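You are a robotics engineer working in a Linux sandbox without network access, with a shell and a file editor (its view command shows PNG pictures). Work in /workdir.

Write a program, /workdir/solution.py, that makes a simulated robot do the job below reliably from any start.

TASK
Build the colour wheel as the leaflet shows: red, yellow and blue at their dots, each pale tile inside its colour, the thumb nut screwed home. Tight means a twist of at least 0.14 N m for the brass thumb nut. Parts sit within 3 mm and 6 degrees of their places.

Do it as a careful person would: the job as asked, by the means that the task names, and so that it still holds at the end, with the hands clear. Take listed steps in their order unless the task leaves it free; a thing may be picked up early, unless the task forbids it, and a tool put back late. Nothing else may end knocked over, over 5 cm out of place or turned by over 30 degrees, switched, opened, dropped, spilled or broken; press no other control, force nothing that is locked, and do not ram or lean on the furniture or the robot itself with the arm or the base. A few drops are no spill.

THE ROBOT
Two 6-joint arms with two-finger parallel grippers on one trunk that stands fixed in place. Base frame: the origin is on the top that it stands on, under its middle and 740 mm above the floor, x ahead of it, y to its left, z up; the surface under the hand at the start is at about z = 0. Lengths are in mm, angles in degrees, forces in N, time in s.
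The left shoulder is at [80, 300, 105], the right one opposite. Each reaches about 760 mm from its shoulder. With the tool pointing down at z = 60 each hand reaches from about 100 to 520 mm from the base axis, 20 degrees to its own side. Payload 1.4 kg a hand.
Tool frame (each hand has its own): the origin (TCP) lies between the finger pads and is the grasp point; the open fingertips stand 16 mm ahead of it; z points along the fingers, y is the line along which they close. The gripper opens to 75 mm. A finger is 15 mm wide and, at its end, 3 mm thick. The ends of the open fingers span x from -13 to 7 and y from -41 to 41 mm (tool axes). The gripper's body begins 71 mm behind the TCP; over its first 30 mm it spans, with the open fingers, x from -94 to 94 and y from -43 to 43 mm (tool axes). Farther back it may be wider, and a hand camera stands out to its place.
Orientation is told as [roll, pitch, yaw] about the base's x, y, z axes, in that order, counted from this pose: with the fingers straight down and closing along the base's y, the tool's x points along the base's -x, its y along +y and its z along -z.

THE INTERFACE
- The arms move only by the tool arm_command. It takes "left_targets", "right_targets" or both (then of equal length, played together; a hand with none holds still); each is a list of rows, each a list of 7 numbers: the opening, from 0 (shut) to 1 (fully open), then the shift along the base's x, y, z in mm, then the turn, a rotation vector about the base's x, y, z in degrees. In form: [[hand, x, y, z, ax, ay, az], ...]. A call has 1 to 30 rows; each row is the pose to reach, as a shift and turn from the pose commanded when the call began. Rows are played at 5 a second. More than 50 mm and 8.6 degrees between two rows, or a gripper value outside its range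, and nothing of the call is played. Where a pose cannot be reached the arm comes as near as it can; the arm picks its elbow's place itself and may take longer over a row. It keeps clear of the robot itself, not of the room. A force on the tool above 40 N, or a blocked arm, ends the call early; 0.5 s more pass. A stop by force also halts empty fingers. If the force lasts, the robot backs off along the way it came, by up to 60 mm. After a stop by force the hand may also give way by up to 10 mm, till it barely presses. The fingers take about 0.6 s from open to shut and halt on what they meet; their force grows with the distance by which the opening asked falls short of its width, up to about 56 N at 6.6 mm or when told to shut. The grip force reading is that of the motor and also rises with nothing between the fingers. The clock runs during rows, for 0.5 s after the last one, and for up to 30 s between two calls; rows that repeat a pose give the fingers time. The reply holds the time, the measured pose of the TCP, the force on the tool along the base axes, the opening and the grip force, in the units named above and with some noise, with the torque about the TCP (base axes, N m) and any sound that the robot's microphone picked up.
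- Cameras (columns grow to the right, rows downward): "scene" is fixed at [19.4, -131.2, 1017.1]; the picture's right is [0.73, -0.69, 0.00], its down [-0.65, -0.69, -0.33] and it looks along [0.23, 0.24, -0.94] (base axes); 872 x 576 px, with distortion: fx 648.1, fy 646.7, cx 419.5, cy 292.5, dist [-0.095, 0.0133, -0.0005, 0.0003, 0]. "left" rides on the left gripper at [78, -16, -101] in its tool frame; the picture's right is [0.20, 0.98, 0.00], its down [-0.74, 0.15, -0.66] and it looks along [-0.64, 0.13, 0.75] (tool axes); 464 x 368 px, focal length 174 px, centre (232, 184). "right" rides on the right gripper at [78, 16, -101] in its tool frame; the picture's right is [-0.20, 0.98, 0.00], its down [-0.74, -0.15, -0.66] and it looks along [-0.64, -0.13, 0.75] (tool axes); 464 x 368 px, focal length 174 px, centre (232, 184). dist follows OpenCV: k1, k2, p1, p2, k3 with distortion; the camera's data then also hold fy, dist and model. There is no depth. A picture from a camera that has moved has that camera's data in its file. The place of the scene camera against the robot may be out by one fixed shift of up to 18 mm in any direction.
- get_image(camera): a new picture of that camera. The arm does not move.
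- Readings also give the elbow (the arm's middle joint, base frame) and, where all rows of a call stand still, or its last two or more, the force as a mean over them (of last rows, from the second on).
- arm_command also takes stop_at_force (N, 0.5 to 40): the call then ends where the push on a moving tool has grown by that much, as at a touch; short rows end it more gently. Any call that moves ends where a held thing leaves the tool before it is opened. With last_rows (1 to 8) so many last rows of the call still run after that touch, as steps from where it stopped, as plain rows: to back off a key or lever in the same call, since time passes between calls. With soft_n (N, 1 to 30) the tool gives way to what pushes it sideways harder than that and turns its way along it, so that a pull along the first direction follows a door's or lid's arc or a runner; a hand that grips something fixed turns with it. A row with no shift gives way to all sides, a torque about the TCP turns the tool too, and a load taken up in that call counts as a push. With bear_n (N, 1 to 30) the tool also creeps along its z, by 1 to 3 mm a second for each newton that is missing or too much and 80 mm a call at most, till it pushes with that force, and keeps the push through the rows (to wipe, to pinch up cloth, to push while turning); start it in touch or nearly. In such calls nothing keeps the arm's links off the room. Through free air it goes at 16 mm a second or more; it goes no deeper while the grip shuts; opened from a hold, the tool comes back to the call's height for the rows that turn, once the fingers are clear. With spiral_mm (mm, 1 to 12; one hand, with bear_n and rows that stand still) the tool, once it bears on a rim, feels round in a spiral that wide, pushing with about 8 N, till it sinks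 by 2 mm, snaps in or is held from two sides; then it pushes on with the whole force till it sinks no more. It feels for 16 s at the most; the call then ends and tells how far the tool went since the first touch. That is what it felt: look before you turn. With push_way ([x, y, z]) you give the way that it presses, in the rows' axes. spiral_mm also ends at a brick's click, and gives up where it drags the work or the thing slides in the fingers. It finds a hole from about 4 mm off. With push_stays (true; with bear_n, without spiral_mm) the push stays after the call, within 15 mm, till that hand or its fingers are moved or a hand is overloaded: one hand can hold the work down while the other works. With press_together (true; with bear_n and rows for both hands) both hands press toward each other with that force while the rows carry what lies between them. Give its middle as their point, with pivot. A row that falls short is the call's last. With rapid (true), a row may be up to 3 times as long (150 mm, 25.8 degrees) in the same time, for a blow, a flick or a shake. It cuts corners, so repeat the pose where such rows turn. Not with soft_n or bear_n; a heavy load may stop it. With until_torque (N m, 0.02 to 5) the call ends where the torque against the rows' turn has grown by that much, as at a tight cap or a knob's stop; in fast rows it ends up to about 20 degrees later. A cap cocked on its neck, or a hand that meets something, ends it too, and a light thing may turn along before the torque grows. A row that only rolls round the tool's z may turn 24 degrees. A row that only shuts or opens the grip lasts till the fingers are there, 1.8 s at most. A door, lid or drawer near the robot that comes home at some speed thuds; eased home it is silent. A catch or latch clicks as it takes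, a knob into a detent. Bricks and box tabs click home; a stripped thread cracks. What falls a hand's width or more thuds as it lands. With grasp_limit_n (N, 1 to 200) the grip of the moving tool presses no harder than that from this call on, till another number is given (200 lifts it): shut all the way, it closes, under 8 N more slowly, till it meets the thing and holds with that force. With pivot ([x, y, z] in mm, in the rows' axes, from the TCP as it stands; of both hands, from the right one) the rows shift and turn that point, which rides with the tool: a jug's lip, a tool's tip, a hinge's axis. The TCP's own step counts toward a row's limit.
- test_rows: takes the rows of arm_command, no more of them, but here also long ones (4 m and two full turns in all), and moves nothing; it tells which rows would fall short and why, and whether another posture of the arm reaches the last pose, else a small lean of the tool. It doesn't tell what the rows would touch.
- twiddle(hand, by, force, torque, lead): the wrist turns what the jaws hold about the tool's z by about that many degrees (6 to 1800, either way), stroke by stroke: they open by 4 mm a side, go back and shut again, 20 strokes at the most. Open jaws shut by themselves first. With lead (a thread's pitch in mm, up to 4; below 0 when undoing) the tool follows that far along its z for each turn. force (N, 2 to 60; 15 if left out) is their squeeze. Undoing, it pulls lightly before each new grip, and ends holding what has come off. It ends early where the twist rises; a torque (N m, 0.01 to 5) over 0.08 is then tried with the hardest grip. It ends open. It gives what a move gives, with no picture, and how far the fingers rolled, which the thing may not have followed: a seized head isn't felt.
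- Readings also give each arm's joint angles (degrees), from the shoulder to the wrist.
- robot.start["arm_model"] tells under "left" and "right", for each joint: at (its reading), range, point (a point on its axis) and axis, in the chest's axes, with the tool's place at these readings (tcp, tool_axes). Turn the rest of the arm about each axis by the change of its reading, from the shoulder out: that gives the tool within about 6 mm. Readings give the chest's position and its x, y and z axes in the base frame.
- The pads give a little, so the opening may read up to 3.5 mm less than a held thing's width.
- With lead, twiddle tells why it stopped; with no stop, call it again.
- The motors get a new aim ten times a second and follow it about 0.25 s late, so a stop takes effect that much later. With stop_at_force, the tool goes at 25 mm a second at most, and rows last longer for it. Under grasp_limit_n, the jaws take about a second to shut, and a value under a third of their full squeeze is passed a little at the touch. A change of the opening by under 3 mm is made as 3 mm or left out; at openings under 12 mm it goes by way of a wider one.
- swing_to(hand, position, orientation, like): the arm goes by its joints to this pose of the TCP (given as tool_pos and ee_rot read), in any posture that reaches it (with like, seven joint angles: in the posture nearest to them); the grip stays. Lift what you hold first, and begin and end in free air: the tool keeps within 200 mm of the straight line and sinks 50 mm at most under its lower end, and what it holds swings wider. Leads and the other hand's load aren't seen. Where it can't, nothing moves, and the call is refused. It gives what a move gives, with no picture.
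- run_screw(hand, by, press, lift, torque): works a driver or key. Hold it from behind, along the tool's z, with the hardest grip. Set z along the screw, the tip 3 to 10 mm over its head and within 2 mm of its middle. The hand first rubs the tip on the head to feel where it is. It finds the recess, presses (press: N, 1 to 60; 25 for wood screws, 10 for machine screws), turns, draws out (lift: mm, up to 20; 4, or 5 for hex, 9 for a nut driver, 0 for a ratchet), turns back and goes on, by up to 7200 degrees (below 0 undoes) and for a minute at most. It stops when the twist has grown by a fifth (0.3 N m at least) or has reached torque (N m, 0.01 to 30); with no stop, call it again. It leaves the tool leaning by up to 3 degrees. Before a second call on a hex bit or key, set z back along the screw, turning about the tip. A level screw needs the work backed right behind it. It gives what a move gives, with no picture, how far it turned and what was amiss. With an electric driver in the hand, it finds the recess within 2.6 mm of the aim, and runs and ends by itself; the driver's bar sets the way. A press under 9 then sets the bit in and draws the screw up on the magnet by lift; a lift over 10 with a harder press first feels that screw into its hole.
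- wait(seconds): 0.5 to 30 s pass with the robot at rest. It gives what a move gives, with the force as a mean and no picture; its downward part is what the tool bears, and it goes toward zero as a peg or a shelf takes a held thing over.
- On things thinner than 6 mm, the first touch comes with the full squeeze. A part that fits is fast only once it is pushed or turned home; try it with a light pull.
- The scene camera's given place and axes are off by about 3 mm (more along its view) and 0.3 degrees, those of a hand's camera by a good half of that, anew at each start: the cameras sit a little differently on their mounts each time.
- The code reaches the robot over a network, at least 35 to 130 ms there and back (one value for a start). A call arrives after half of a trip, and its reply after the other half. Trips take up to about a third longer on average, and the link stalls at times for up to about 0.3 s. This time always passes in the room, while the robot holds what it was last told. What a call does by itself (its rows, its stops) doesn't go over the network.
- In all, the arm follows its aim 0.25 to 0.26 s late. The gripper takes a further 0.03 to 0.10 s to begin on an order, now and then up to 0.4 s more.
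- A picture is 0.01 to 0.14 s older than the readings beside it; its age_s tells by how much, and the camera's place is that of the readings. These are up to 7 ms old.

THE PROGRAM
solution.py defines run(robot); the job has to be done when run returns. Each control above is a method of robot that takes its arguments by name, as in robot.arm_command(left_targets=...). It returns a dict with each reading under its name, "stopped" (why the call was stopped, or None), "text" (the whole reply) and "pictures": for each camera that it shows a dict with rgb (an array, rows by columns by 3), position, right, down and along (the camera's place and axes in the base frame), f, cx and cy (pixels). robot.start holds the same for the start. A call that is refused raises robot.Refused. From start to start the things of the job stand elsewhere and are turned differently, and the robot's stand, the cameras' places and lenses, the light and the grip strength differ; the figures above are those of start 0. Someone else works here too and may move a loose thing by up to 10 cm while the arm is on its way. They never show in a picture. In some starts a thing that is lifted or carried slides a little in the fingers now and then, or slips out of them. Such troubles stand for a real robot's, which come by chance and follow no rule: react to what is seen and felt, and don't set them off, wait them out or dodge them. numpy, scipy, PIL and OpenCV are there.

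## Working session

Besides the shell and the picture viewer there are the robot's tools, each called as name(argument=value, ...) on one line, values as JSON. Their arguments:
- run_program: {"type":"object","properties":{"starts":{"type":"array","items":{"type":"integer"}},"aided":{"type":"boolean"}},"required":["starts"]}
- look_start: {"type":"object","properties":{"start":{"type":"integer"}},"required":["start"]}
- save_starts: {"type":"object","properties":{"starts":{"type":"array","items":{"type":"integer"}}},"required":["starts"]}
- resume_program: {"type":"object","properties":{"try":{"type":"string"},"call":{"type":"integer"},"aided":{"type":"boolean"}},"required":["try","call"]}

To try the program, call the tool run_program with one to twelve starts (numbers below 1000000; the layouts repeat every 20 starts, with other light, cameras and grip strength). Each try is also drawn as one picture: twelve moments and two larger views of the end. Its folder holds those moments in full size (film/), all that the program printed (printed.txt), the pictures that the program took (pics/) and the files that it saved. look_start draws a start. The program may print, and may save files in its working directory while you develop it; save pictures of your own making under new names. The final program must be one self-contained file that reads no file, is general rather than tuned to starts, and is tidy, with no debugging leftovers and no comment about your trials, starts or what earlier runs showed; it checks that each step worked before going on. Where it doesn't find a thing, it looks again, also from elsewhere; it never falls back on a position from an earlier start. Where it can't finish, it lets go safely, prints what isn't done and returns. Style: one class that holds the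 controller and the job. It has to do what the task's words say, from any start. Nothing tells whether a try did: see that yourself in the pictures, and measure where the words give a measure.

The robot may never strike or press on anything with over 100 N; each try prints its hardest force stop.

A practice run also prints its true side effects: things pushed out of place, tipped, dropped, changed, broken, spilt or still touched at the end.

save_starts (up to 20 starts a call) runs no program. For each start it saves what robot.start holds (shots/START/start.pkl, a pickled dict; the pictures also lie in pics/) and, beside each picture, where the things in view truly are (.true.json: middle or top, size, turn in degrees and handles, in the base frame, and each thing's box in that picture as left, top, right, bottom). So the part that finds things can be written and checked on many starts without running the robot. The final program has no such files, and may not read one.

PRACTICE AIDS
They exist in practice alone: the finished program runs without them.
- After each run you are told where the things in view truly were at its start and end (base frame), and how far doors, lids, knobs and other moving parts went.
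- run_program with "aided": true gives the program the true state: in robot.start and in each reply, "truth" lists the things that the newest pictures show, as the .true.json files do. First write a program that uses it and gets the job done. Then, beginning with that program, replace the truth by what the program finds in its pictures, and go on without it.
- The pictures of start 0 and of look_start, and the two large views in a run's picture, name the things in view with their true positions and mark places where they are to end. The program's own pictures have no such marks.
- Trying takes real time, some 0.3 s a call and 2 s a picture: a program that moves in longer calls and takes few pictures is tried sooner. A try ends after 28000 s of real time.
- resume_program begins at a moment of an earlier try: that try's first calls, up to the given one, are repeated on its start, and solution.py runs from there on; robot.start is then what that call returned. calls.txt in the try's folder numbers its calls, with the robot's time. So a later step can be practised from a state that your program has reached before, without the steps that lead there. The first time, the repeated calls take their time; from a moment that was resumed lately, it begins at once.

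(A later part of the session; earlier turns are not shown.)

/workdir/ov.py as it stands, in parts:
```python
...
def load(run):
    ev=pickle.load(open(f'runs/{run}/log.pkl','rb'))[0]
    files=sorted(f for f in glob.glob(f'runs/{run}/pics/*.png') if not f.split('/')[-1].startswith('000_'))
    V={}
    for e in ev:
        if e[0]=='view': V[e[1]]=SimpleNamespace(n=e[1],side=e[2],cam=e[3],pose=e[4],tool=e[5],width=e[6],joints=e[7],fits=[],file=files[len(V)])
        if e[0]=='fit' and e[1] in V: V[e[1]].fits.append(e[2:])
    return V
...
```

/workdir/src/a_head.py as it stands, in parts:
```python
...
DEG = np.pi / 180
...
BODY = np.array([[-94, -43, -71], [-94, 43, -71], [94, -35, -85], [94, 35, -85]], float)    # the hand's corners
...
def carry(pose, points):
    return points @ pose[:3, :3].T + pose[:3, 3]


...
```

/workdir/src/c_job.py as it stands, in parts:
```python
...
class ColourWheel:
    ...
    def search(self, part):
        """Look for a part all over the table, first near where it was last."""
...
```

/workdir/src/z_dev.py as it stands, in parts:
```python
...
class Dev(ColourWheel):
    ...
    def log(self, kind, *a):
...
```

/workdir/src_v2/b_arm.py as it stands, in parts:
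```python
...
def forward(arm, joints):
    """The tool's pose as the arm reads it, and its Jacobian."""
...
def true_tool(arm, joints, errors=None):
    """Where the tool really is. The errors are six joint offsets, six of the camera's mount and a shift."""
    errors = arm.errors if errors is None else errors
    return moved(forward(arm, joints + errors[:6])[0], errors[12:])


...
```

```bash
cd /workdir && grep -E " p(6[4-9]|7[0-9]|80) " runs/012_start24/notes.txt | grep -v "  saw" | cut -c1-250; python3 - <<'EOF'
import pickle
ev=pickle.load(open('/workdir/runs/012_start24/log.pkl','rb'))[0]
for e in ev:
    if e[0]=='call' and e[1] in (183,185,186): print(e[1],[l for l in e[5]['text'].split('\n') if not l.startswith(('left_','right_','chest','time'))], e[5]['right_width'])
EOF
```

```text
 409.3 c174 p64 grip 0.90 89 change [-0.63 0.90 -0.18 -0.03 -0.06 1.13] at [-0.76 -0.09 26.31] loose 0.92 [-1.17 0.14 27.50] [0.14 0.01 -1.09] true dz 3.1 tilt 10
 409.3 c174 p64 board 0.94 248 [346.63 107.12 19.15] [-0.39 -0.05 -7.41]
 409.3 c174 p64 lineup [0.69 0.21 -1.91 -0.11 0.01 0.01]
 416.0 c175 p64 ease miss [-0.93 -0.26 -0.22 -0.27 0.11 -0.05] F [-0.20 0.40 0.50]
 416.0 c175 p64 TIPPED large orange tile [-0.03 -1.05 -0.22 -0.20 -0.21 -0.05]
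 418.5 c178 p65 board 0.97 255 [345.96 106.92 19.84] [-0.30 0.04 -7.42]
 418.5 c178 p65 seated large orange tile 0.67 130 [0.28 -0.26 -0.02 -0.01 -0.30 -0.20] loose 0.82 [1.53 -1.55 -1.54 -2.54 -3.48 -0.61] 0.07
 418.5 c178 p65 CHECKPOINT before pale blue tile
 418.5 c178 p65 PLAN pale blue tile right cost 3.39 yaw -45.00 lean 20.00 relay False
 431.3 c182 p66 refit 0.94 124 [3.24 -1.59 0.50] z 3.27 [217.07 0.21 0.65] 0.25
 432.4 c183 p66 TEXT time_s: 432.4 | left_tool_pos: [328.4, 462.1, 118.9] | left_ee_rot: [2.6, -4.5, 20.6] | left_force: [1.5, 0.6, 0.3] | left_ft_torque: [-0.02, -0.01, -0.03] | left_width: 23.4 | left_gripper_force: 0.0 | left_joint angles: [-28.9,
 432.4 c183 p66 ease miss [-2.20 -2.17 16.37 -1.28 0.33 1.22] F [0.70 1.60 1.30]
 432.4 c184 p67 refit 0.96 121 [-0.65 0.04 0.54] z 3.82 [215.20 0.26 0.64] 0.07
 433.4 c185 p67 TEXT time_s: 433.4 | left_tool_pos: [328.4, 462.1, 118.9] | left_ee_rot: [2.6, -4.5, 20.6] | left_force: [1.6, 1.2, 0.6] | left_ft_torque: [-0.01, 0.02, 0.0] | left_width: 23.4 | left_gripper_force: 0.1 | left_joint angles: [-28.9, 14
 433.4 c185 p67 ease miss [-0.23 0.20 27.01 -1.15 0.04 0.77] F [0.40 -1.60 2.00]
 434.6 c186 p67 shut 0.00 touched True z 23.82 seen 3.82 off [0.44 0.46 0.01]
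 434.6 c186 p67 LOST pale blue tile 0.00 [249.74 -230.85 23.83]
 437.1 c188 p67 SEARCH pale blue tile
 439.8 c190 p68 PLAN pale blue tile right cost 3.39 yaw -45.00 lean 20.00 relay False
 444.9 c192 p69 refit 0.97 124 [3.46 -2.89 -1.13] z 3.60 [221.68 0.19 0.80] 0.47
 449.1 c193 p69 ease miss [-0.94 0.42 22.51 -1.23 0.64 0.81] F [-0.40 -0.30 0.00]
 449.1 c194 p70 refit 0.93 121 [0.19 0.42 0.11] z 3.72 [214.54 0.23 0.61] 0.14
 450.5 c195 p70 TEXT time_s: 450.5 | left_tool_pos: [328.2, 462.4, 119.2] | left_ee_rot: [2.6, -4.6, 20.7] | left_force: [2.5, 0.9, 1.6] | left_ft_torque: [-0.01, -0.01, -0.03] | left_width: 23.4 | left_gripper_force: 0.1 | left_joint angles: [-29.0,
 450.5 c195 p70 ease miss [1.08 1.18 17.60 -1.14 0.21 0.02] F [0.70 1.10 1.60]
 451.6 c196 p70 shut 11.30 touched True z 14.32 seen 3.72 off [-0.23 -0.00 0.68]
 453.0 c198 p71 grip 0.49 76 change [0.26 0.55 -0.08 -0.65 0.79 2.62] at [9.28 0.57 24.43] loose 0.52 [7.83 -0.36 39.00] [-0.65 20.34 -1.22] true dz -9.1 tilt 2
 458.1 c200 p72 grip 0.52 77 change [0.31 1.09 -0.29 -0.31 0.31 0.96] at [9.67 1.00 24.52] loose 0.57 [7.63 -0.64 39.19] [-1.10 18.61 -6.55] true dz -6.6 tilt 8
 458.1 c200 p72 board 0.97 243 [349.72 112.22 20.29] [0.61 -0.11 -6.88]
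 458.1 c200 p72 lineup [-1.04 -1.03 15.37 1.39 1.46 -2.29]
 461.3 c201 p72 ease miss [0.60 0.24 11.66 -1.38 -0.02 0.21] F [0.50 1.60 0.10]
 461.3 c202 p73 grip 0.45 78 change [0.40 0.99 -0.12 -0.10 0.11 0.28] at [9.49 0.99 24.40] loose 0.50 [10.38 0.57 26.79] [0.35 7.80 1.10] true dz -6.7 tilt 8
 461.3 c202 p73 board 0.97 230 [350.02 111.79 19.89] [0.65 -0.15 -7.03]
 461.3 c202 p73 lineup [1.96 -1.22 11.31 0.80 1.08 -0.40]
 464.4 c203 p73 ease miss [0.52 0.02 1.42 -0.88 0.01 0.03] F [-1.70 -2.60 -0.70]
 464.4 c204 p74 grip 0.47 78 change [-0.40 0.81 -0.37 0.22 -0.06 -0.67] at [10.00 0.30 24.50] loose 0.54 [8.58 0.10 29.79] [-0.25 5.18 0.89] true dz -7.0 tilt 9
 464.4 c204 p74 board 0.98 219 [350.42 111.22 19.94] [0.62 -0.14 -7.12]
 464.4 c204 p74 lineup [-0.68 -1.21 0.84 0.65 0.56 -0.87]
 471.1 c205 p74 ease miss [-0.68 0.73 7.64 0.04 -0.21 0.06] F [0.10 2.50 5.20]
 471.1 c205 p74 TIPPED pale blue tile [0.98 0.19 7.63 -0.21 0.05 0.07]
 475.4 c207 p74 ease miss [-0.92 -0.73 0.31 -0.69 -0.04 0.02] F [-0.90 -1.30 0.10]
 475.4 c208 p75 grip 0.49 78 change [-0.22 0.94 -0.35 0.32 -0.31 -1.36] at [9.95 0.52 24.49] loose 0.86 [13.43 0.69 31.07] [1.08 -1.26 -0.18] true dz -6.1 tilt 9
 475.4 c208 p75 board 0.96 202 [350.32 111.06 19.82] [0.59 -0.12 -6.95]
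 475.4 c208 p75 lineup [-0.75 0.06 0.03 0.22 0.34 -0.86]
 482.1 c209 p75 ease miss [-0.27 -0.08 7.79 0.12 -0.08 0.08] F [1.20 2.40 3.40]
 482.1 c209 p75 TIPPED pale blue tile [0.13 0.18 7.79 -0.12 -0.08 0.08]
 486.4 c211 p75 ease miss [-0.43 -0.86 0.08 -0.60 -0.20 0.07] F [-0.80 -2.00 -1.60]
 486.4 c212 p76 grip 0.52 77 change [-0.01 0.63 -0.26 0.23 -0.14 -0.92] at [9.58 0.44 24.53] loose 0.89 [12.97 0.69 31.88] [0.65 -0.86 -0.31] true dz -6.9 tilt 8
 486.4 c212 p76 board 0.97 209 [349.92 110.74 20.14] [0.60 -0.14 -6.56]
 486.4 c212 p76 lineup [-0.72 -1.23 -0.42 -0.04 0.75 0.22]
 493.2 c213 p76 ease miss [0.90 0.30 7.17 0.31 -0.21 -0.14] F [0.90 1.20 1.80]
 493.2 c213 p76 TIPPED pale blue tile [0.07 -1.14 7.16 -0.32 -0.20 -0.14]
 494.5 c214 p76 PUT BACK pale blue tile
 503.1 c216 p76 ease miss [2.71 2.66 16.24 0.49 -1.24 0.15] F [-1.80 0.60 10.30]
 506.0 c218 p76 PLAN pale blue tile right cost 3.39 yaw -45.00 lean 20.00 relay False
 508.8 c220 p77 refit 0.95 122 [-0.02 -0.13 -0.65] z 3.35 [217.30 0.17 0.67] 0.71
 512.4 c221 p77 ease miss [0.62 0.67 6.00 0.04 -0.55 -0.04] F [-0.90 -1.00 -0.20]
 512.4 c222 p78 refit 0.91 122 [0.10 0.05 0.29] z 3.65 [229.55 0.19 0.54] 0.82
 515.2 c223 p78 ease miss [-0.05 0.99 9.22 0.09 -0.64 0.26] F [-1.20 -1.20 8.10]
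 516.4 c224 p78 shut 11.30 touched True z 5.87 seen 3.65 off [-2.71 1.29 -0.24]
 517.9 c226 p79 grip 0.86 83 change [-0.46 1.23 -0.67 -0.52 0.65 1.63] at [13.24 0.55 24.58] loose 0.90 [12.10 0.31 26.15] [1.10 -2.19 -1.20] true dz -1.0 tilt 0
 523.0 c228 p80 grip 0.89 84 change [-0.54 1.29 -0.58 -0.28 0.39 1.25] at [13.30 0.54 24.47] loose 0.88 [13.24 0.57 24.82] [-0.09 0.72 -1.43] true dz 1.2 tilt 9
 523.0 c228 p80 board 0.98 213 [350.12 111.15 20.22] [0.64 -0.16 -6.49]
 523.0 c228 p80 lineup [-0.79 -1.24 4.47 0.56 0.49 -1.00]
 525.8 c229 p80 ease miss [0.80 0.54 -2.93 0.06 0.14 -0.16] F [0.40 2.10 -0.40]
183 ["right hand out of reach, approached as far as the arm can: row 2 (row 2: the arm would meet the robot's body; short by 5.0 mm and 1.0 degrees)", "right joints allow a turn about the tool's z of: [140.0, -120.0]"] 24.6
185 ["right hand out of reach, approached as far as the arm can: row 2 (row 2: the arm would meet the robot's body; short by 7.0 mm and 2.0 degrees)", "right joints allow a turn about the tool's z of: [140.0, -120.0]"] 24.6
186 ["right joints allow a turn about the tool's z of: [140.0, -120.0]"] 0.0
```

```bash
cd /workdir && python3 ov.py 012_start24 66 67 68 70 72 74
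```

```text
(no output)
```

View /workdir/tmp/a.png

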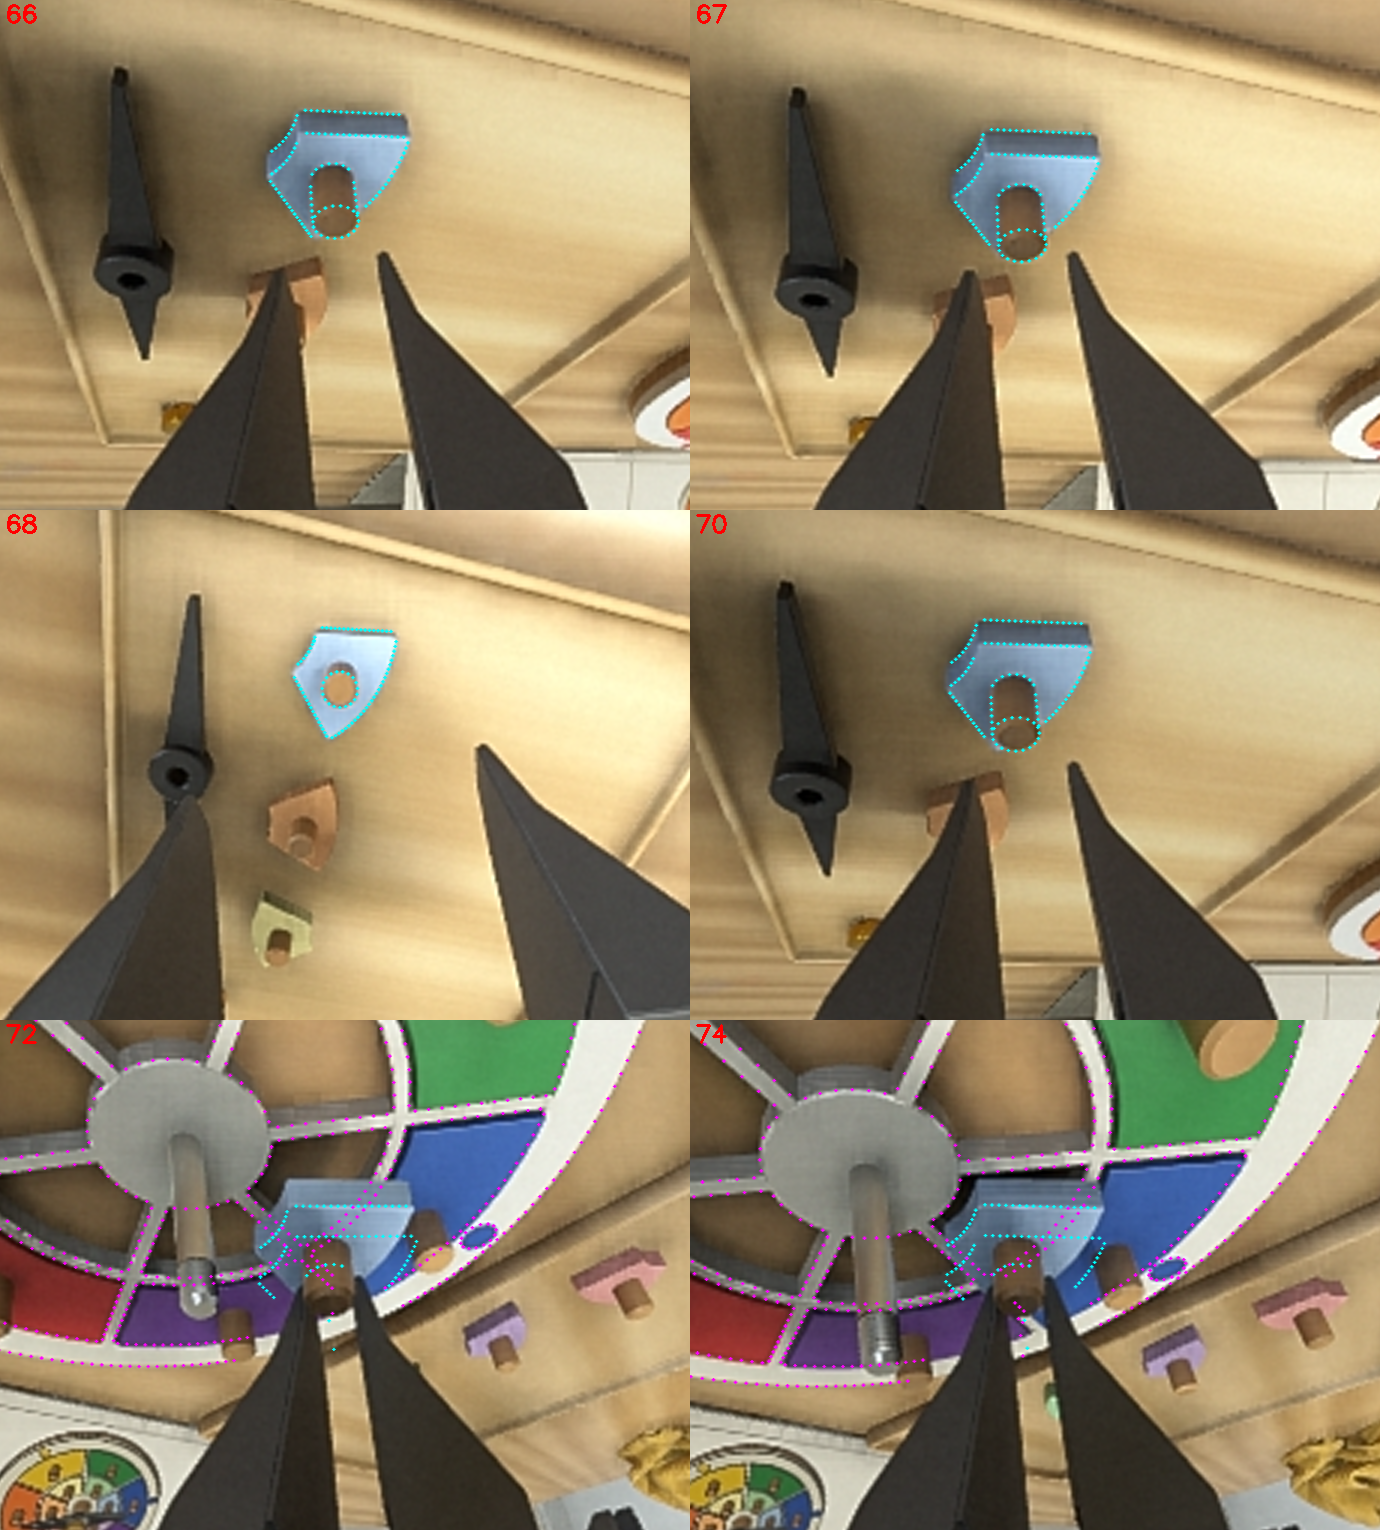

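```bash
cd /workdir && cat > tmp/t4.py <<'EOF'
exec(open('ov.py').read().split("if __name__")[0]); exec(open('src/c_job.py').read().split('class ColourWheel')[0])
ev,states,_=pickle.load(open('runs/012_start24/log.pkl','rb'))
d=pickle.loads(states[178][1]); arm=d['arms'][1]
print(arm.errors[:6]/DEG,arm.errors[12:],arm.points[0])
for e in ev:
    if e[0]=='call' and e[1] in (181,183,185,191,193,195,216,219,221,223):
        j=e[6]; T=forward(arm,j)[0]; c=carry(T,BODY); cam=carry(T,np.array([78,16,-101.]))
        print(e[1],j/DEG,T[:3,3],'corners',np.linalg.norm(c[:,:2]-arm.points[0,:2],axis=1),c[:,2],'cam',cam,np.linalg.norm(cam[:2]-arm.points[0,:2]), 'true corners',np.linalg.norm(carry(true_tool(arm,j),BODY)[:,:2]-arm.points[0,:2],axis=1).min())
EOF
python3 tmp/t4.py; grep -E " p(5[6-9]|6[0-9]) " runs/012_start31/notes.txt | grep -v "  saw" | cut -c1-220
```

```text
[ 0.    0.74  0.22 -0.59  1.78  2.3 ] [-1.83  3.38  4.1 ] [  59.8 -300.    63.9]
181 [ 19.38 -24.49 137.65  47.25  87.81  -6.7 ] [ 246.9 -232.9   62.7] corners [270.13 262.75  99.05  81.14] [161.37 161.09 111.15 110.92] cam [ 143.43 -266.22  131.44] 90.19793582827299 true corners 84.73447621109374
183 [ 19.53 -23.76 139.41  44.74  87.99  -6.19] [ 247.8 -232.2   53.3] corners [270.98 264.14  99.15  82.65] [151.97 151.69 101.75 101.52] cam [ 144.1  -264.79  122.04] 91.35860293208121 true corners 86.19823192462201
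185 [ 19.87 -23.28 140.08  43.28  88.18  -5.58] [ 249.5 -230.4   49.5] corners [272.38 266.21  99.88  85.13] [148.51 148.23  97.34  97.11] cam [ 145.31 -262.6   117.68] 93.32927017126353 true corners 88.72853145140907
191 [ 20.58 -24.96 132.04  53.95  88.87  -5.03] [ 244.5 -231.3   88. ] corners [268.82 263.24  95.53  81.52] [186.16 185.31 138.11 137.41] cam [ 141.18 -262.51  157.94] 89.59862237821814 true corners 85.97056517920632
193 [ 20.57 -23.39 137.66  46.4   88.37  -4.66] [ 247.9 -228.2   59.8] corners [272.27 267.12  98.18  85.88] [157.99 157.99 108.75 108.75] cam [ 144.33 -259.87  129.16] 93.56728209250502 true corners 89.9220205761006
195 [ 20.8  -22.03 141.55  40.72  88.72  -3.86] [ 249.9 -227.    40. ] corners [273.47 269.18  98.74  88.56] [138.71 138.57  88.19  88.08] cam [ 145.5  -257.63  108.58] 95.60160891909526 true corners 92.41528599185423
216 [ 21.24 -22.37 142.39  39.02  88.73  -4.63] [ 252.4 -225.    38.2] corners [274.76 269.62 101.87  89.64] [138.52 137.82  84.15  83.58] cam [ 147.18 -257.96  104.41] 96.96519016516636 true corners 93.25434921256976
219 [ 20.67 -24.29 136.11  46.68  87.94  -4.22] [ 253.8 -223.9   70.4] corners [275.33 270.62 102.06  91.52] [170.74 171.3  114.6  115.05] cam [ 147.99 -256.79  135.7 ] 98.20688073423898 true corners 95.74077592919043
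221 [ 20.36 -22.52 141.31  40.32  87.68  -4.25] [ 252.8 -224.7   43.1] corners [275.2  270.47 101.33  90.85] [142.58 143.56  88.36  89.16] cam [ 147.64 -257.24  109.62] 97.6976506732591 true corners 94.65345979735407
223 [ 20.54 -21.79 143.62  37.17  87.7   -4.17] [ 252.3 -224.2   31.6] corners [274.7  270.06 100.89  90.59] [131.18 132.16  76.66  77.45] cam [ 147.09 -256.97   97.92] 97.32380618038336 true corners 94.24135510595552
 324.5 c147 p56 refit 0.83 145 [-0.87 0.75 0.38] z 1.74 [23.57 0.79 0.73] 0.23
 327.4 c148 p56 ease miss [1.71 0.10 7.82 -0.15 -0.82 0.12] F [-0.80 -0.10 3.30]
 328.6 c149 p56 shut 11.60 touched True z 2.56 seen 1.74 off [-2.39 -0.66 -0.25]
 330.2 c151 p57 grip 0.88 117 change [-0.87 -0.53 -0.56 0.39 -0.13 0.31] at [12.49 -0.53 24.77] loose 0.90 [12.22 -0.53 25.20] [-1.04 -0.39 -0.40] true dz 1.3 tilt 2
 335.4 c153 p58 grip 0.94 118 change [-0.88 -0.77 -0.48 0.14 0.15 0.48] at [12.47 -0.78 24.69] loose 0.94 [12.39 -0.75 24.90] [-0.59 0.22 -0.50] true dz -0.0 tilt 8
 335.4 c153 p58 board 0.85 146 [350.49 -55.43 21.20] [-0.65 -0.25 4.44]
 335.4 c153 p58 lineup [-3.70 4.25 -1.49 -0.22 2.46 0.24]
 338.3 c154 p58 ease miss [-2.27 1.31 -5.41 0.93 0.80 -0.13] F [-0.50 0.00 -1.30]
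 338.3 c155 p59 grip 0.80 118 change [-0.96 -0.67 -0.47 0.20 0.19 0.56] at [12.54 -0.68 24.64] loose 0.79 [12.53 -0.70 24.75] [-0.70 0.34 -0.54] true dz -0.1 tilt 9
 338.3 c155 p59 board 0.83 133 [350.64 -55.00 20.97] [-0.58 -0.24 4.54]
 338.3 c155 p59 lineup [-3.28 -1.66 -4.20 -0.12 1.30 -0.14]
 341.2 c156 p59 ease miss [-0.30 -0.38 -2.05 0.44 0.41 0.07] F [1.30 -1.30 -0.30]
 341.2 c157 p60 grip 0.88 118 change [-0.97 -0.80 -0.45 0.14 0.21 0.46] at [12.54 -0.80 24.63] loose 0.88 [12.46 -0.79 24.81] [-0.55 0.26 -0.47] true dz 0.2 tilt 10
 341.2 c157 p60 board 0.80 163 [351.67 -54.31 20.96] [-0.58 -0.22 4.56]
 341.2 c157 p60 lineup [-0.17 -1.77 -2.04 -0.12 0.69 -0.06]
 348.0 c158 p60 ease miss [-2.01 3.94 6.09 0.46 0.23 -0.03] F [-3.30 5.30 0.00]
 348.0 c158 p60 TIPPED large orange tile [-4.56 0.60 6.16 0.07 0.51 -0.03]
 352.4 c160 p60 ease miss [0.02 0.02 -2.54 0.27 0.33 -0.06] F [0.40 -2.10 -0.10]
 352.4 c161 p61 grip 0.89 118 change [-1.16 -0.75 -0.48 0.03 0.54 0.60] at [12.73 -0.75 24.59] loose 0.92 [12.90 -0.73 24.47] [-0.34 0.94 -0.64] true dz 0.6 tilt 9
 352.4 c161 p61 board 0.79 159 [351.19 -54.40 20.99] [-0.62 -0.17 4.65]
 352.4 c161 p61 lineup [-0.10 0.48 -2.51 -0.14 0.76 0.05]
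 359.1 c162 p61 ease miss [-2.07 3.54 6.32 0.20 -0.02 -0.24] F [-3.40 4.00 1.60]
 359.1 c162 p61 TIPPED large orange tile [-4.10 0.36 6.37 0.13 0.16 -0.24]
 363.5 c164 p61 ease miss [-0.72 -0.31 -0.48 0.20 0.14 -0.13] F [0.40 -0.30 0.30]
 363.5 c165 p62 grip 0.89 118 change [-1.17 -0.77 -0.58 0.22 0.96 0.64] at [12.77 -0.78 24.67] loose 0.90 [12.87 -0.78 24.82] [-0.62 1.62 -0.65] true dz 0.6 tilt 9
 363.5 c165 p62 board 0.80 174 [350.88 -54.17 20.86] [-0.52 -0.21 4.71]
 363.5 c165 p62 lineup [0.24 -0.33 -0.29 0.07 0.68 -0.17]
 370.2 c166 p62 ease miss [-1.31 2.98 6.67 0.17 -0.06 -0.10] F [2.20 -3.20 5.10]
 370.2 c166 p62 TIPPED large orange tile [-3.18 0.68 6.71 0.15 0.11 -0.10]
 371.6 c167 p62 PUT BACK large orange tile
 379.4 c169 p62 ease miss [2.82 -0.47 7.98 0.06 -0.97 0.05] F [-0.70 -0.10 0.50]
 382.2 c171 p62 PLAN large orange tile left cost 3.37 yaw 0.00 lean 20.00 relay False
 385.3 c173 p63 refit 0.91 140 [1.24 0.44 -1.54] z 1.14 [23.55 0.79 0.74] 0.26
 389.2 c174 p63 ease miss [0.43 -1.05 5.40 -0.14 -0.72 0.06] F [0.30 0.70 -0.50]
 389.2 c175 p64 refit 0.81 144 [-0.48 -0.94 0.76] z 1.90 [23.31 0.78 0.74] 0.15
 392.1 c176 p64 ease miss [2.49 -0.60 7.92 -0.01 -1.15 0.13] F [0.90 -0.70 2.50]
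 393.3 c177 p64 shut 11.60 touched True z 2.82 seen 1.90 off [-3.39 -0.02 -0.04]
 394.9 c179 p65 grip 0.87 118 change [-0.88 -0.53 -0.67 0.41 -0.11 -0.06] at [13.41 -0.53 24.32] loose 0.87 [13.04 -0.55 24.93] [-1.14 -0.44 -0.04] true dz 0.9 tilt 1
 400.0 c181 p66 grip 0.77 118 change [-1.13 -0.64 -0.61 0.52 0.45 -0.20] at [13.61 -0.65 24.16] loose 0.81 [13.27 -1.00 22.49] [0.62 -2.24 0.67] true dz 0.5 tilt 8
 400.0 c181 p66 board 0.89 172 [350.39 -54.78 20.72] [-0.60 -0.12 4.56]
 400.0 c181 p66 lineup [1.29 2.73 7.92 0.43 0.78 -0.17]
 403.2 c182 p66 ease miss [0.36 0.33 -4.28 0.13 -0.02 -0.24] F [-0.50 0.20 -0.90]
 403.2 c183 p67 grip 0.87 119 change [-1.27 -0.66 -0.73 0.41 0.84 -0.24] at [13.79 -0.66 24.23] loose 0.87 [13.85 -0.66 24.43] [-0.44 1.40 0.31] true dz -0.4 tilt 9
 403.2 c183 p67 board 0.79 151 [350.77 -53.94 21.03] [-0.57 -0.19 4.67]
 403.2 c183 p67 lineup [-0.34 -0.10 -4.52 -0.08 0.61 -0.35]
 409.9 c184 p67 ease miss [-1.59 3.54 6.22 0.63 0.17 -0.05] F [-3.40 4.80 0.60]
 409.9 c184 p67 TIPPED large orange tile [-4.05 0.80 6.30 0.22 0.61 -0.05]
 414.3 c186 p67 ease miss [0.27 0.27 -0.98 0.20 0.22 -0.02] F [0.00 -0.10 -0.70]
 414.3 c187 p68 grip 0.89 117 change [-1.23 -0.67 -0.72 0.54 0.89 -0.20] at [13.75 -0.67 24.23] loose 0.90 [13.80 -0.66 24.64] [-0.61 1.64 0.21] true dz 0.2 tilt 9
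 414.3 c187 p68 board 0.81 167 [350.62 -53.75 20.59] [-0.60 -0.19 4.67]
 414.3 c187 p68 lineup [0.18 0.38 -0.65 0.12 0.44 0.04]
 421.0 c188 p68 ease miss [-0.97 4.45 7.03 0.63 0.11 0.16] F [3.70 -4.10 4.30]
 421.0 c188 p68 TIPPED large orange tile [-4.42 1.83 7.11 0.27 0.58 0.16]
 425.4 c190 p68 ease miss [-1.10 0.69 -2.45 0.29 0.22 0.09] F [-1.50 0.80 -0.70]
 425.4 c191 p69 grip 0.71 118 change [-1.52 -0.76 -0.70 0.47 1.50 -0.31] at [14.02 -0.76 24.11] loose 0.90 [14.48 -0.78 24.41] [-0.35 3.40 0.10] true dz 0.1 tilt 7
 425.4 c191 p69 board 0.78 157 [350.44 -53.77 20.51] [-0.60 -0.25 4.72]
 425.4 c191 p69 lineup [-1.69 0.21 -2.23 -0.04 1.03 0.05]
 432.1 c192 p69 ease miss [-0.10 0.92 0.30 0.08 0.26 0.05] F [4.40 -4.80 4.60]
 432.1 c192 p69 TIPPED large orange tile [-0.91 0.36 0.33 -0.16 0.21 0.05]
```

```bash
cd /workdir && for d in runs/008* runs/012*; do awk -v d=${d#runs/} '/PLAN/{p=$0; l=($0 !~ /lean 0.00/)} /TIPPED|SLIPPED/{ if(l){sub(/.*PLAN /,"",p); s=$0; sub(/.*\[/,"[",s); print d, p, s}}' $d/notes.txt; done | cut -c1-170; python3 ov.py 012_start31 59 60 61 69 -f
```

```text
008_start0 large red tile left cost 3.56 yaw -60.00 lean 20.00 relay False [-0.27 0.34 -0.33 0.27 0.11 -0.02]
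008_start0 pale blue tile right cost 3.42 yaw -75.00 lean 20.00 relay False [-4.52 -0.27 6.76 -0.24 0.50 -0.41]
008_start0 pale blue tile right cost 3.42 yaw -75.00 lean 20.00 relay False [-0.31 0.41 -0.82 0.29 -0.08 -0.08]
008_start2 pointer right cost 1.78 yaw 0.00 lean 10.00 relay False [1.05 -0.55 15.72 0.13 -0.28 -0.02]
008_start3 pale purple tile left cost 0.97 yaw -105.00 lean 10.00 relay False [1.02 -0.28 -0.54 -0.26 -0.36 -0.16]
012_start24 large red tile left cost 3.38 yaw -60.00 lean 20.00 relay False [-0.06 -0.22 -0.79 -0.02 -0.02 -0.47]
012_start24 pale blue tile right cost 3.39 yaw -45.00 lean 20.00 relay False [0.98 0.19 7.63 -0.21 0.05 0.07]
012_start24 pale blue tile right cost 3.39 yaw -45.00 lean 20.00 relay False [0.13 0.18 7.79 -0.12 -0.08 0.08]
012_start24 pale blue tile right cost 3.39 yaw -45.00 lean 20.00 relay False [0.07 -1.14 7.16 -0.32 -0.20 -0.14]
012_start24 pale blue tile right cost 3.39 yaw -45.00 lean 20.00 relay False [-0.34 0.63 -0.43 0.04 0.16 0.20]
012_start27 large yellow tile left cost 3.47 yaw 90.00 lean 20.00 relay False [-0.21 -0.06 -0.15 -0.19 0.14 0.16]
012_start27 pale purple tile right cost 3.41 yaw -75.00 lean 20.00 relay False [0.03 0.69 -0.99 0.45 0.14 -0.16]
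012_start27 pale green tile left cost 3.67 yaw 90.00 lean 20.00 relay False [0.67 0.21 -0.27 0.16 -0.31 -0.29]
012_start27 spacer left cost 3.45 yaw -15.00 lean 20.00 relay False [0.43 0.72 45.36 -0.10 -0.50 0.15]
012_start28 large red tile right cost 3.36 yaw 45.00 lean 20.00 relay False [-1.19 -1.84 4.86 -0.24 0.18 -0.18]
012_start28 large red tile right cost 3.36 yaw 45.00 lean 20.00 relay False [-0.50 -0.39 -0.96 -0.06 0.00 -0.06]
012_start28 pale yellow tile right cost 3.87 yaw 105.00 lean 20.00 relay False [-0.83 0.63 -0.57 0.01 -0.12 -0.35]
012_start31 large orange tile left cost 3.37 yaw 0.00 lean 20.00 relay False [-4.56 0.60 6.16 0.07 0.51 -0.03]
012_start31 large orange tile left cost 3.37 yaw 0.00 lean 20.00 relay False [-4.10 0.36 6.37 0.13 0.16 -0.24]
012_start31 large orange tile left cost 3.37 yaw 0.00 lean 20.00 relay False [-3.18 0.68 6.71 0.15 0.11 -0.10]
012_start31 large orange tile left cost 3.37 yaw 0.00 lean 20.00 relay False [-4.05 0.80 6.30 0.22 0.61 -0.05]
012_start31 large orange tile left cost 3.37 yaw 0.00 lean 20.00 relay False [-4.42 1.83 7.11 0.27 0.58 0.16]
012_start31 large orange tile left cost 3.37 yaw 0.00 lean 20.00 relay False [-0.91 0.36 0.33 -0.16 0.21 0.05]
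012_start31 pale purple tile left cost 0.98 yaw -105.00 lean 10.00 relay False [0.15 -0.12 -0.93 0.30 -0.15 -0.20]
012_start32 large red tile right cost 3.42 yaw 15.00 lean 20.00 relay False [-1.23 -0.53 -0.35 -0.31 0.28 -0.01]
012_start32 pale yellow tile right cost 3.51 yaw 105.00 lean 20.00 relay False [-0.15 0.66 -0.60 0.29 -0.49 -0.09]
012_start35 large green tile right cost 3.38 yaw -15.00 lean 20.00 relay False [-0.28 0.21 -0.02 0.09 0.11 0.12]
012_start35 pale orange tile right cost 1.45 yaw -105.00 lean 10.00 relay False [-1.27 -1.72 -0.08 -0.26 0.09 0.14]
012_start35 pointer right cost 1.16 yaw 0.00 lean 10.00 relay False [0.83 -0.08 16.13 0.07 -0.30 0.19]
012_start36 pointer right cost 0.93 yaw 180.00 lean 10.00 relay False [-0.65 0.23 15.82 0.37 -0.03 -0.06]
```

View /workdir/tmp/a.png

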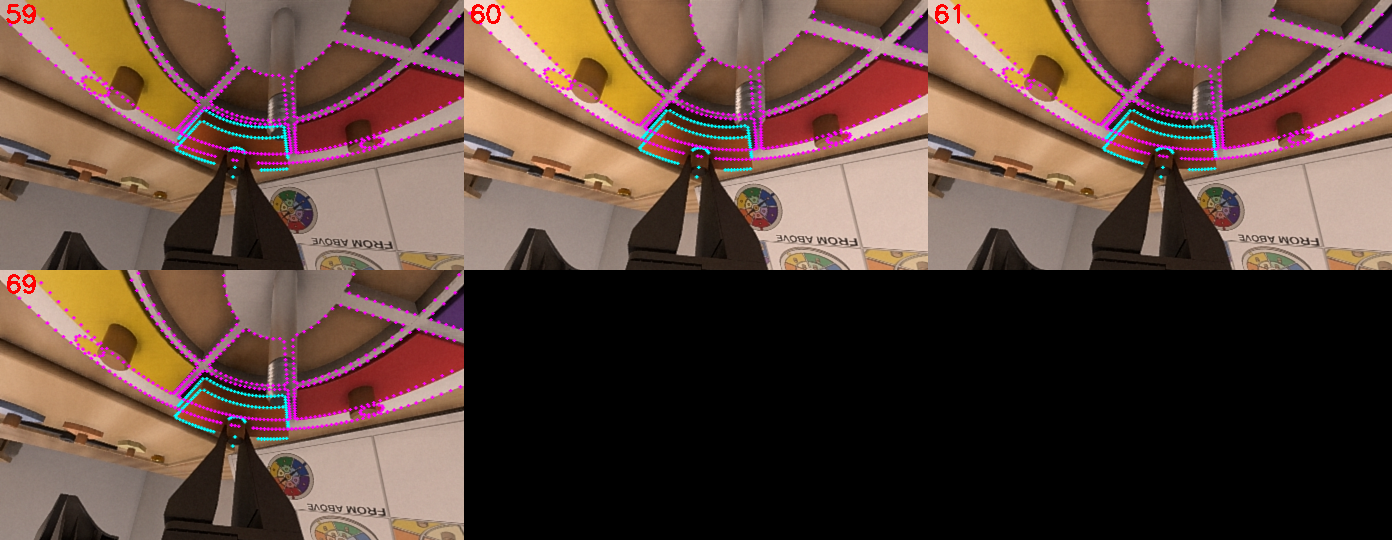

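```bash
cd /workdir && for d in runs/012*; do grep -B2 -A7 -E "MOVED" $d/notes.txt | grep -E "refit|MOVED|PLAN|saw|SEARCH" | awk -v d=${d#runs/012_} '{print d, $0}' | cut -c1-150; done
```

```text
start24  297.5 c120 p44 PLAN large purple tile left cost 0.09 yaw -165.00 lean 0.00 relay False
start24  315.3 c125 p45 refit 0.55 137 [-4.52 -2.67 -0.08] z 2.60 [261.56 0.49 0.51] 1.08
start24  315.3 c125 p45 MOVED large purple tile
start24  315.3 c125 p45   saw large purple tile 0.87 [175.95 -17.43 1.17] 27.88 [259.96 0.50 0.54] 1.21
start24  315.3 c125 p45 PLAN large purple tile left cost 0.09 yaw -165.00 lean 0.00 relay False
start24  320.7 c127 p46 refit 0.98 140 [-1.35 0.02 -0.84] z 0.35 [260.40 0.49 0.59] 1.16
start24  324.3 c129 p47 refit 0.94 127 [1.41 -0.13 0.25] z 0.60 [264.91 0.47 0.58] 0.86
start24  980.0 c427 p140 PLAN thumb nut left cost 0.13 yaw -30.00 lean 0.00 relay False
start24  999.8 c432 p141 refit 0.47 75 [2.16 -0.96 0.23] z 3.03 [41.26 0.74 0.58] 0.34
start24  999.8 c432 p141 MOVED thumb nut
start24  999.8 c432 p141   saw thumb nut 0.87 [174.69 -12.97 3.62] 0.00 [43.33 0.73 0.59] 0.49
start24  999.8 c432 p141 PLAN thumb nut left cost 0.13 yaw -150.00 lean 0.00 relay False
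start24 1003.9 c434 p142 refit 0.89 75 [0.26 0.20 -0.28] z 3.33 [44.02 0.68 0.73] 1.53
start24 1007.5 c436 p143 refit 0.81 75 [0.22 0.12 0.02] z 3.35 [43.11 0.68 0.57] 1.55
start27  151.3 c62 p23 PLAN large blue tile right cost 0.13 yaw -135.00 lean 0.00 relay False
start27  169.5 c67 p24 refit 0.47 139 [-2.56 4.46 5.05] z 7.80 [227.50 0.53 0.46] 2.11
start27  169.5 c67 p24 MOVED large blue tile
start27  169.5 c67 p24   saw large blue tile 0.81 [159.06 6.40 3.44] -58.34 [226.61 0.57 0.46] 1.07
start27  169.5 c67 p24 PLAN large blue tile right cost 0.13 yaw -135.00 lean 0.00 relay False
start27  173.7 c69 p25 refit 0.91 140 [0.06 -0.26 0.16] z 3.59 [224.23 0.62 0.48] 0.26
start27  177.1 c71 p26 refit 0.90 133 [0.28 -0.06 -0.06] z 3.53 [224.76 0.60 0.52] 0.43
start27  584.5 c249 p86 PLAN pale purple tile right cost 3.42 yaw -90.00 lean 20.00 relay False
start27  593.6 c252 p87 refit 0.50 126 [1.58 -5.97 -0.69] z -1.30 [286.00 0.22 0.55] 0.51
start27  593.6 c252 p87 MOVED pale purple tile
start27  593.6 c252 p87   saw pale purple tile 0.75 [337.22 138.46 7.70] 153.30 [276.40 0.22 0.58] 0.06
start27  593.6 c252 p87   saw spacer 0.90 [458.22 111.64 5.55] 0.00 [31.45 0.43 0.72] 0.41
start27  593.6 c252 p87 PLAN pale purple tile right cost 3.41 yaw -75.00 lean 20.00 relay False
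start27  597.9 c254 p88 refit 0.68 114 [-1.24 0.22 0.69] z 8.37 [283.30 0.20 0.56] 0.27
start27  601.4 c256 p89 refit 0.76 109 [0.91 0.74 0.72] z 9.09 [287.30 0.20 0.51] 0.59
start27  705.0 c303 p105 PLAN spacer left cost 3.46 yaw -15.00 lean 20.00 relay False
start27  720.3 c306 p106 refit 0.41 80 [-2.13 -5.08 -1.33] z 4.18 [34.94 0.45 0.38] 0.66
start27  720.3 c306 p106 MOVED spacer
start27  720.3 c306 p106   saw spacer 0.84 [452.70 102.06 0.87] 0.00 [29.61 0.49 0.57] 0.01
start27  720.3 c306 p106 PLAN spacer left cost 3.45 yaw -15.00 lean 20.00 relay False
start27  730.1 c308 p107 refit 0.75 80 [0.65 -0.45 -0.60] z 0.27 [29.14 0.47 0.52] 0.01
start27  733.8 c310 p108 refit 0.85 81 [-0.33 0.88 0.95] z 1.23 [28.99 0.35 0.34] 2.20
start30  617.5 c270 p99 PLAN pale orange tile left cost 15.06 yaw 90.00 lean 30.00 relay False
start30  635.3 c272 p100 refit 0.27 124 [-0.78 0.95 0.04] z 3.80 [33.34 0.14 0.68] 10.07
start30  635.3 c272 p100 MOVED pale orange tile
start30  635.3 c272 p100 SEARCH pale orange tile
start30  700.9 c297 p110   saw thumb nut 0.79 [440.05 -384.08 4.50] -0.00 [42.20 0.72 0.74] 0.55
start30  728.2 c307 p114   saw pale orange tile 0.94 [312.09 -333.01 4.33] 89.25 [49.79 0.27 1.00] 8.79
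start30  728.2 c307 p114   saw pointer 0.95 [291.14 -391.15 2.06] 173.95 [17.03 0.11 0.42] 4.29
start30  728.2 c307 p114 PLAN pale orange tile right cost 0.21 yaw 0.00 lean 0.00 relay False
start30  735.5 c309 p115 refit 0.73 127 [-0.80 -0.89 -1.63] z 2.72 [27.98 0.52 0.91] 1.20
start30  814.3 c346 p127 PLAN pointer right cost 0.22 yaw 180.00 lean 0.00 relay False
start30  826.0 c350 p128 refit 0.20 116 [1.15 2.79 0.41] z 2.48 [45.90 0.23 0.91] 103.79
start30  826.0 c350 p128 MOVED pointer
start30  826.0 c350 p128   saw pointer 0.71 [349.39 -384.66 2.17] 173.51 [29.23 0.18 0.41] 3.63
start30  826.0 c350 p128 PLAN pointer right cost 0.22 yaw 180.00 lean 0.00 relay False
start30  829.2 c352 p129 refit 0.90 117 [-0.80 0.57 -1.26] z 0.91 [29.38 0.16 0.41] 3.57
start30  832.9 c354 p130 refit 0.92 116 [0.04 0.45 0.62] z 1.52 [27.79 0.15 0.28] 0.00
start32  823.9 c357 p127 PLAN pointer left cost 0.52 yaw 180.00 lean 0.00 relay False
start32  837.7 c361 p128 refit 0.26 117 [1.27 -2.72 0.78] z 0.63 [28.82 0.26 0.39] 2.28
start32  837.7 c361 p128 MOVED pointer
start32  837.7 c361 p128   saw pointer 0.85 [193.04 -36.19 0.43] 30.35 [23.25 0.18 0.36] 1.17
start32  837.7 c361 p128 PLAN pointer left cost 0.53 yaw 180.00 lean 0.00 relay False
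start32  840.9 c363 p129 refit 0.87 116 [-0.38 -0.28 -1.07] z -0.64 [46.53 0.18 0.39] 2.36
start32  844.5 c365 p130 refit 0.81 117 [0.19 0.38 0.03] z -0.61 [40.78 0.10 0.35] 0.72
start32  918.8 c394 p137 PLAN thumb nut left cost 0.25 yaw 150.00 lean 0.00 relay False
start32  934.2 c398 p138 refit 0.45 75 [-3.21 -1.77 0.18] z 1.76 [36.87 0.64 0.46] 3.18
start32  934.2 c398 p138 MOVED thumb nut
start32  934.2 c398 p138   saw thumb nut 0.73 [193.76 -35.68 3.09] 0.00 [41.13 0.77 0.45] 0.04
start32  934.2 c398 p138 PLAN thumb nut left cost 0.25 yaw 30.00 lean 0.00 relay False
start32  937.4 c400 p139 refit 0.81 74 [1.48 0.53 -0.26] z 2.83 [41.73 0.76 0.49] 0.09
start32  941.1 c402 p140 refit 0.86 76 [-0.17 -0.41 0.33] z 3.15 [41.69 0.79 0.41] 0.01
start36  215.1 c99 p38 PLAN large purple tile right cost 0.16 yaw 165.00 lean 0.00 relay False
start36  220.1 c101 p39 refit 0.15 144 [5.34 2.66 2.12] z 2.79 [34.95 0.31 0.88] 59.73
start36  220.1 c101 p39 MOVED large purple tile
start36  220.1 c101 p39   saw large purple tile 0.98 [384.65 -168.79 1.96] -174.02 [265.36 0.49 0.77] 0.66
start36  220.1 c101 p39   saw pale yellow tile 0.99 [379.24 -274.05 0.98] -82.05 [54.31 0.25 0.94] 0.45
start36  220.1 c101 p39   saw thumb nut 0.86 [439.60 -312.72 3.23] 0.00 [41.35 0.72 0.59] 0.61
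start36  220.1 c101 p39 PLAN large purple tile right cost 0.14 yaw 165.00 lean 0.00 relay False
start36  225.4 c103 p40 refit 0.98 137 [-0.21 -1.45 -0.54] z 1.41 [265.41 0.53 0.69] 0.55
start36  228.8 c105 p41 refit 1.00 130 [0.20 1.08 -0.64] z 0.77 [265.14 0.54 0.66] 0.59
start39  446.1 c193 p70 PLAN pale red tile left cost 0.14 yaw 30.00 lean 0.00 relay False
start39  455.5 c196 p71 refit 0.20 127 [2.07 2.35 -1.29] z 0.20 [28.17 0.35 0.55] 13.52
start39  455.5 c196 p71 MOVED pale red tile
start39  455.5 c196 p71 SEARCH pale red tile
start39  460.9 c198 p72   saw pale red tile 0.98 [252.59 243.47 3.73] 35.94 [358.85 0.25 0.81] 0.02
start39  460.9 c198 p72 PLAN pale red tile left cost 0.14 yaw 30.00 lean 0.00 relay False
start39  467.3 c200 p73 refit 0.96 116 [2.30 -0.31 -1.21] z 2.52 [6.89 0.32 0.68] 1.28
start39  470.8 c202 p74 refit 0.95 91 [-0.40 0.06 -0.50] z 2.02 [0.05 0.28 0.74] 0.09
```

```bash
cd /workdir && grep -E "saw|SEARCH|white" runs/012_start30/notes.txt | head -50 | cut -c1-130; python3 ov.py 012_start30 17 18 19 20 114 115 -f -r; python3 - <<'EOF'
import glob,re,numpy as np
D={}
for d in sorted(glob.glob('/workdir/runs/008*')+glob.glob('/workdir/runs/012*')):
    name=None
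    for l in open(d+'/notes.txt'):
        if 'PLAN' in l: name=re.search(r'PLAN (.*) (left|right) cost',l).group(1)
        if ' refit ' in l and float(l.split('refit ')[1].split()[0])>.62:
            c=np.array(re.findall(r'\[([^]]*)\]',l)[1].split(),float); D.setdefault(name,[]).append(c)
np.set_printoptions(precision=2,suppress=True,linewidth=200)
for k,v in D.items():
    v=np.array(v); 
    if 'red' in k: v[:,0]=(v[:,0]+180)%360-180
    print('%-18s'%k,len(v),'hue',np.percentile(v[:,0],[0,5,50,95,100]),'sat',np.percentile(v[:,1],[0,5,50,95,100]),'vmax',v[:,2].max())
EOF
```

```text
  20.6 c10 p5 white [1.00 0.97 0.89]
  34.3 c17 p7   saw large blue tile 0.99 [363.15 330.06 2.05] 14.67 [222.24 0.62 0.70] 0.15
  34.3 c17 p7   saw large yellow tile 0.84 [268.90 333.51 2.23] 170.32 [51.45 0.67 0.87] 0.12
  34.3 c17 p7   saw pale purple tile 0.99 [334.36 210.05 -0.89] 161.08 [270.02 0.21 0.79] 0.12
  34.3 c17 p7   saw pale green tile 0.96 [401.25 214.46 1.69] -19.88 [113.95 0.21 0.61] 0.01
  34.3 c17 p7   saw spacer 0.91 [468.41 210.67 3.21] -0.00 [27.95 0.46 0.42] 0.06
  39.5 c19 p8   saw large yellow tile 0.88 [268.27 332.75 2.95] 170.08 [52.03 0.64 0.97] 0.51
  39.5 c19 p8   saw pale red tile 0.98 [264.36 211.23 3.66] 30.43 [1.62 0.25 0.92] 0.04
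  44.4 c21 p9   saw large yellow tile 0.90 [266.90 333.28 3.76] 170.44 [49.06 0.71 0.88] 0.15
  50.7 c23 p10   saw large orange tile 0.94 [457.91 329.56 2.35] -11.95 [23.59 0.74 0.61] 0.07
  50.7 c23 p10   saw pale green tile 0.99 [400.99 211.83 0.39] -20.03 [117.66 0.17 0.93] 0.14
  78.0 c34 p15 white [1.00 0.98 0.90]
  91.5 c41 p17   saw large red tile 0.95 [356.06 -241.83 2.03] 1.64 [358.67 0.64 0.98] 0.81
  91.5 c41 p17   saw large purple tile 0.86 [450.91 -254.47 1.28] 179.30 [275.25 0.39 0.45] 2.03
  91.5 c41 p17   saw pale yellow tile 0.90 [382.59 -340.14 3.07] -85.78 [64.80 0.20 1.02] 4.23
  91.5 c41 p17   saw pale orange tile 0.91 [312.39 -333.18 2.40] 88.76 [48.40 0.29 1.00] 7.28
  91.5 c41 p17   saw thumb nut 0.52 [433.57 -375.45 3.31] -0.00 [38.85 0.82 0.65] 0.15
  96.6 c43 p18   saw large green tile 0.91 [256.29 -232.47 2.60] -11.88 [133.60 0.48 0.77] 0.21
  96.6 c43 p18   saw pale blue tile 0.83 [241.95 -326.89 3.77] 64.32 [219.62 0.13 1.11] 1.80
 101.7 c45 p19   saw large green tile 0.95 [257.41 -232.44 1.51] -12.49 [135.81 0.42 0.97] 1.25
 107.6 c47 p20   saw large red tile 0.98 [357.21 -239.63 1.52] 1.97 [356.08 0.42 1.00] 11.18
 107.6 c47 p20   saw pointer 0.70 [292.37 -388.31 0.60] 173.82 [35.36 0.11 0.45] 5.92
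 107.6 c47 p20 SEARCH pale orange tile
 134.2 c55 p23   saw large purple tile 0.90 [450.37 -256.61 1.38] 179.85 [269.07 0.50 0.78] 0.28
 162.5 c63 p26   saw large purple tile 0.96 [448.97 -254.46 3.01] 179.53 [266.30 0.52 0.66] 0.45
 173.2 c66 p27   saw pale orange tile 0.70 [568.48 69.76 3.75] -147.65 [43.27 0.67 0.67] 10.43
 173.2 c66 p27   saw spacer 0.99 [469.22 208.82 3.02] -0.00 [30.52 0.47 0.80] 0.04
 635.3 c272 p100 SEARCH pale orange tile
 700.9 c297 p110   saw thumb nut 0.79 [440.05 -384.08 4.50] -0.00 [42.20 0.72 0.74] 0.55
 728.2 c307 p114   saw pale orange tile 0.94 [312.09 -333.01 4.33] 89.25 [49.79 0.27 1.00] 8.79
 728.2 c307 p114   saw pointer 0.95 [291.14 -391.15 2.06] 173.95 [17.03 0.11 0.42] 4.29
 826.0 c350 p128   saw pointer 0.71 [349.39 -384.66 2.17] 173.51 [29.23 0.18 0.41] 3.63
large blue tile    38 hue [220.81 221.65 222.88 224.78 226.81] sat [0.53 0.54 0.63 0.66 0.67] vmax 0.9
large yellow tile  36 hue [46.37 47.6  49.32 54.34 62.33] sat [0.62 0.66 0.73 0.78 0.8 ] vmax 1.03
large red tile     37 hue [-2.59 -2.32 -0.81  1.36  1.79] sat [0.61 0.63 0.66 0.71 0.74] vmax 1.0
large purple tile  47 hue [260.4  263.85 268.45 279.17 279.62] sat [0.36 0.44 0.51 0.57 0.59] vmax 0.98
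large green tile   36 hue [126.93 128.11 133.54 136.77 137.48] sat [0.43 0.48 0.52 0.56 0.61] vmax 0.84
large orange tile  41 hue [21.59 22.48 23.89 26.71 29.51] sat [0.63 0.66 0.73 0.79 0.82] vmax 1.0
pale blue tile     40 hue [206.35 213.24 217.24 222.02 229.55] sat [0.17 0.19 0.27 0.35 0.35] vmax 1.09
pale yellow tile   42 hue [48.28 49.03 54.14 81.21 85.02] sat [0.05 0.19 0.26 0.32 0.35] vmax 1.08
pale red tile      38 hue [-6.99 -6.25  2.08  7.92 10.6 ] sat [0.19 0.22 0.29 0.35 0.37] vmax 0.99
pale purple tile   36 hue [261.26 263.82 270.26 283.52 287.3 ] sat [0.19 0.2  0.23 0.25 0.25] vmax 1.1
pale green tile    36 hue [105.98 107.41 125.53 132.25 133.07] sat [0.19 0.19 0.21 0.22 0.25] vmax 1.01
pale orange tile   42 hue [25.76 26.06 27.91 29.56 53.85] sat [0.23 0.42 0.51 0.57 0.59] vmax 1.02
spacer             38 hue [27.22 27.61 28.92 29.8  30.58] sat [0.35 0.47 0.51 0.57 0.59] vmax 0.93
pointer            43 hue [19.21 24.73 33.31 43.91 46.53] sat [0.07 0.1  0.19 0.29 0.32] vmax 0.41
thumb nut          44 hue [38.85 40.33 42.24 45.2  48.63] sat [0.62 0.66 0.77 0.84 0.87] vmax 0.9
```

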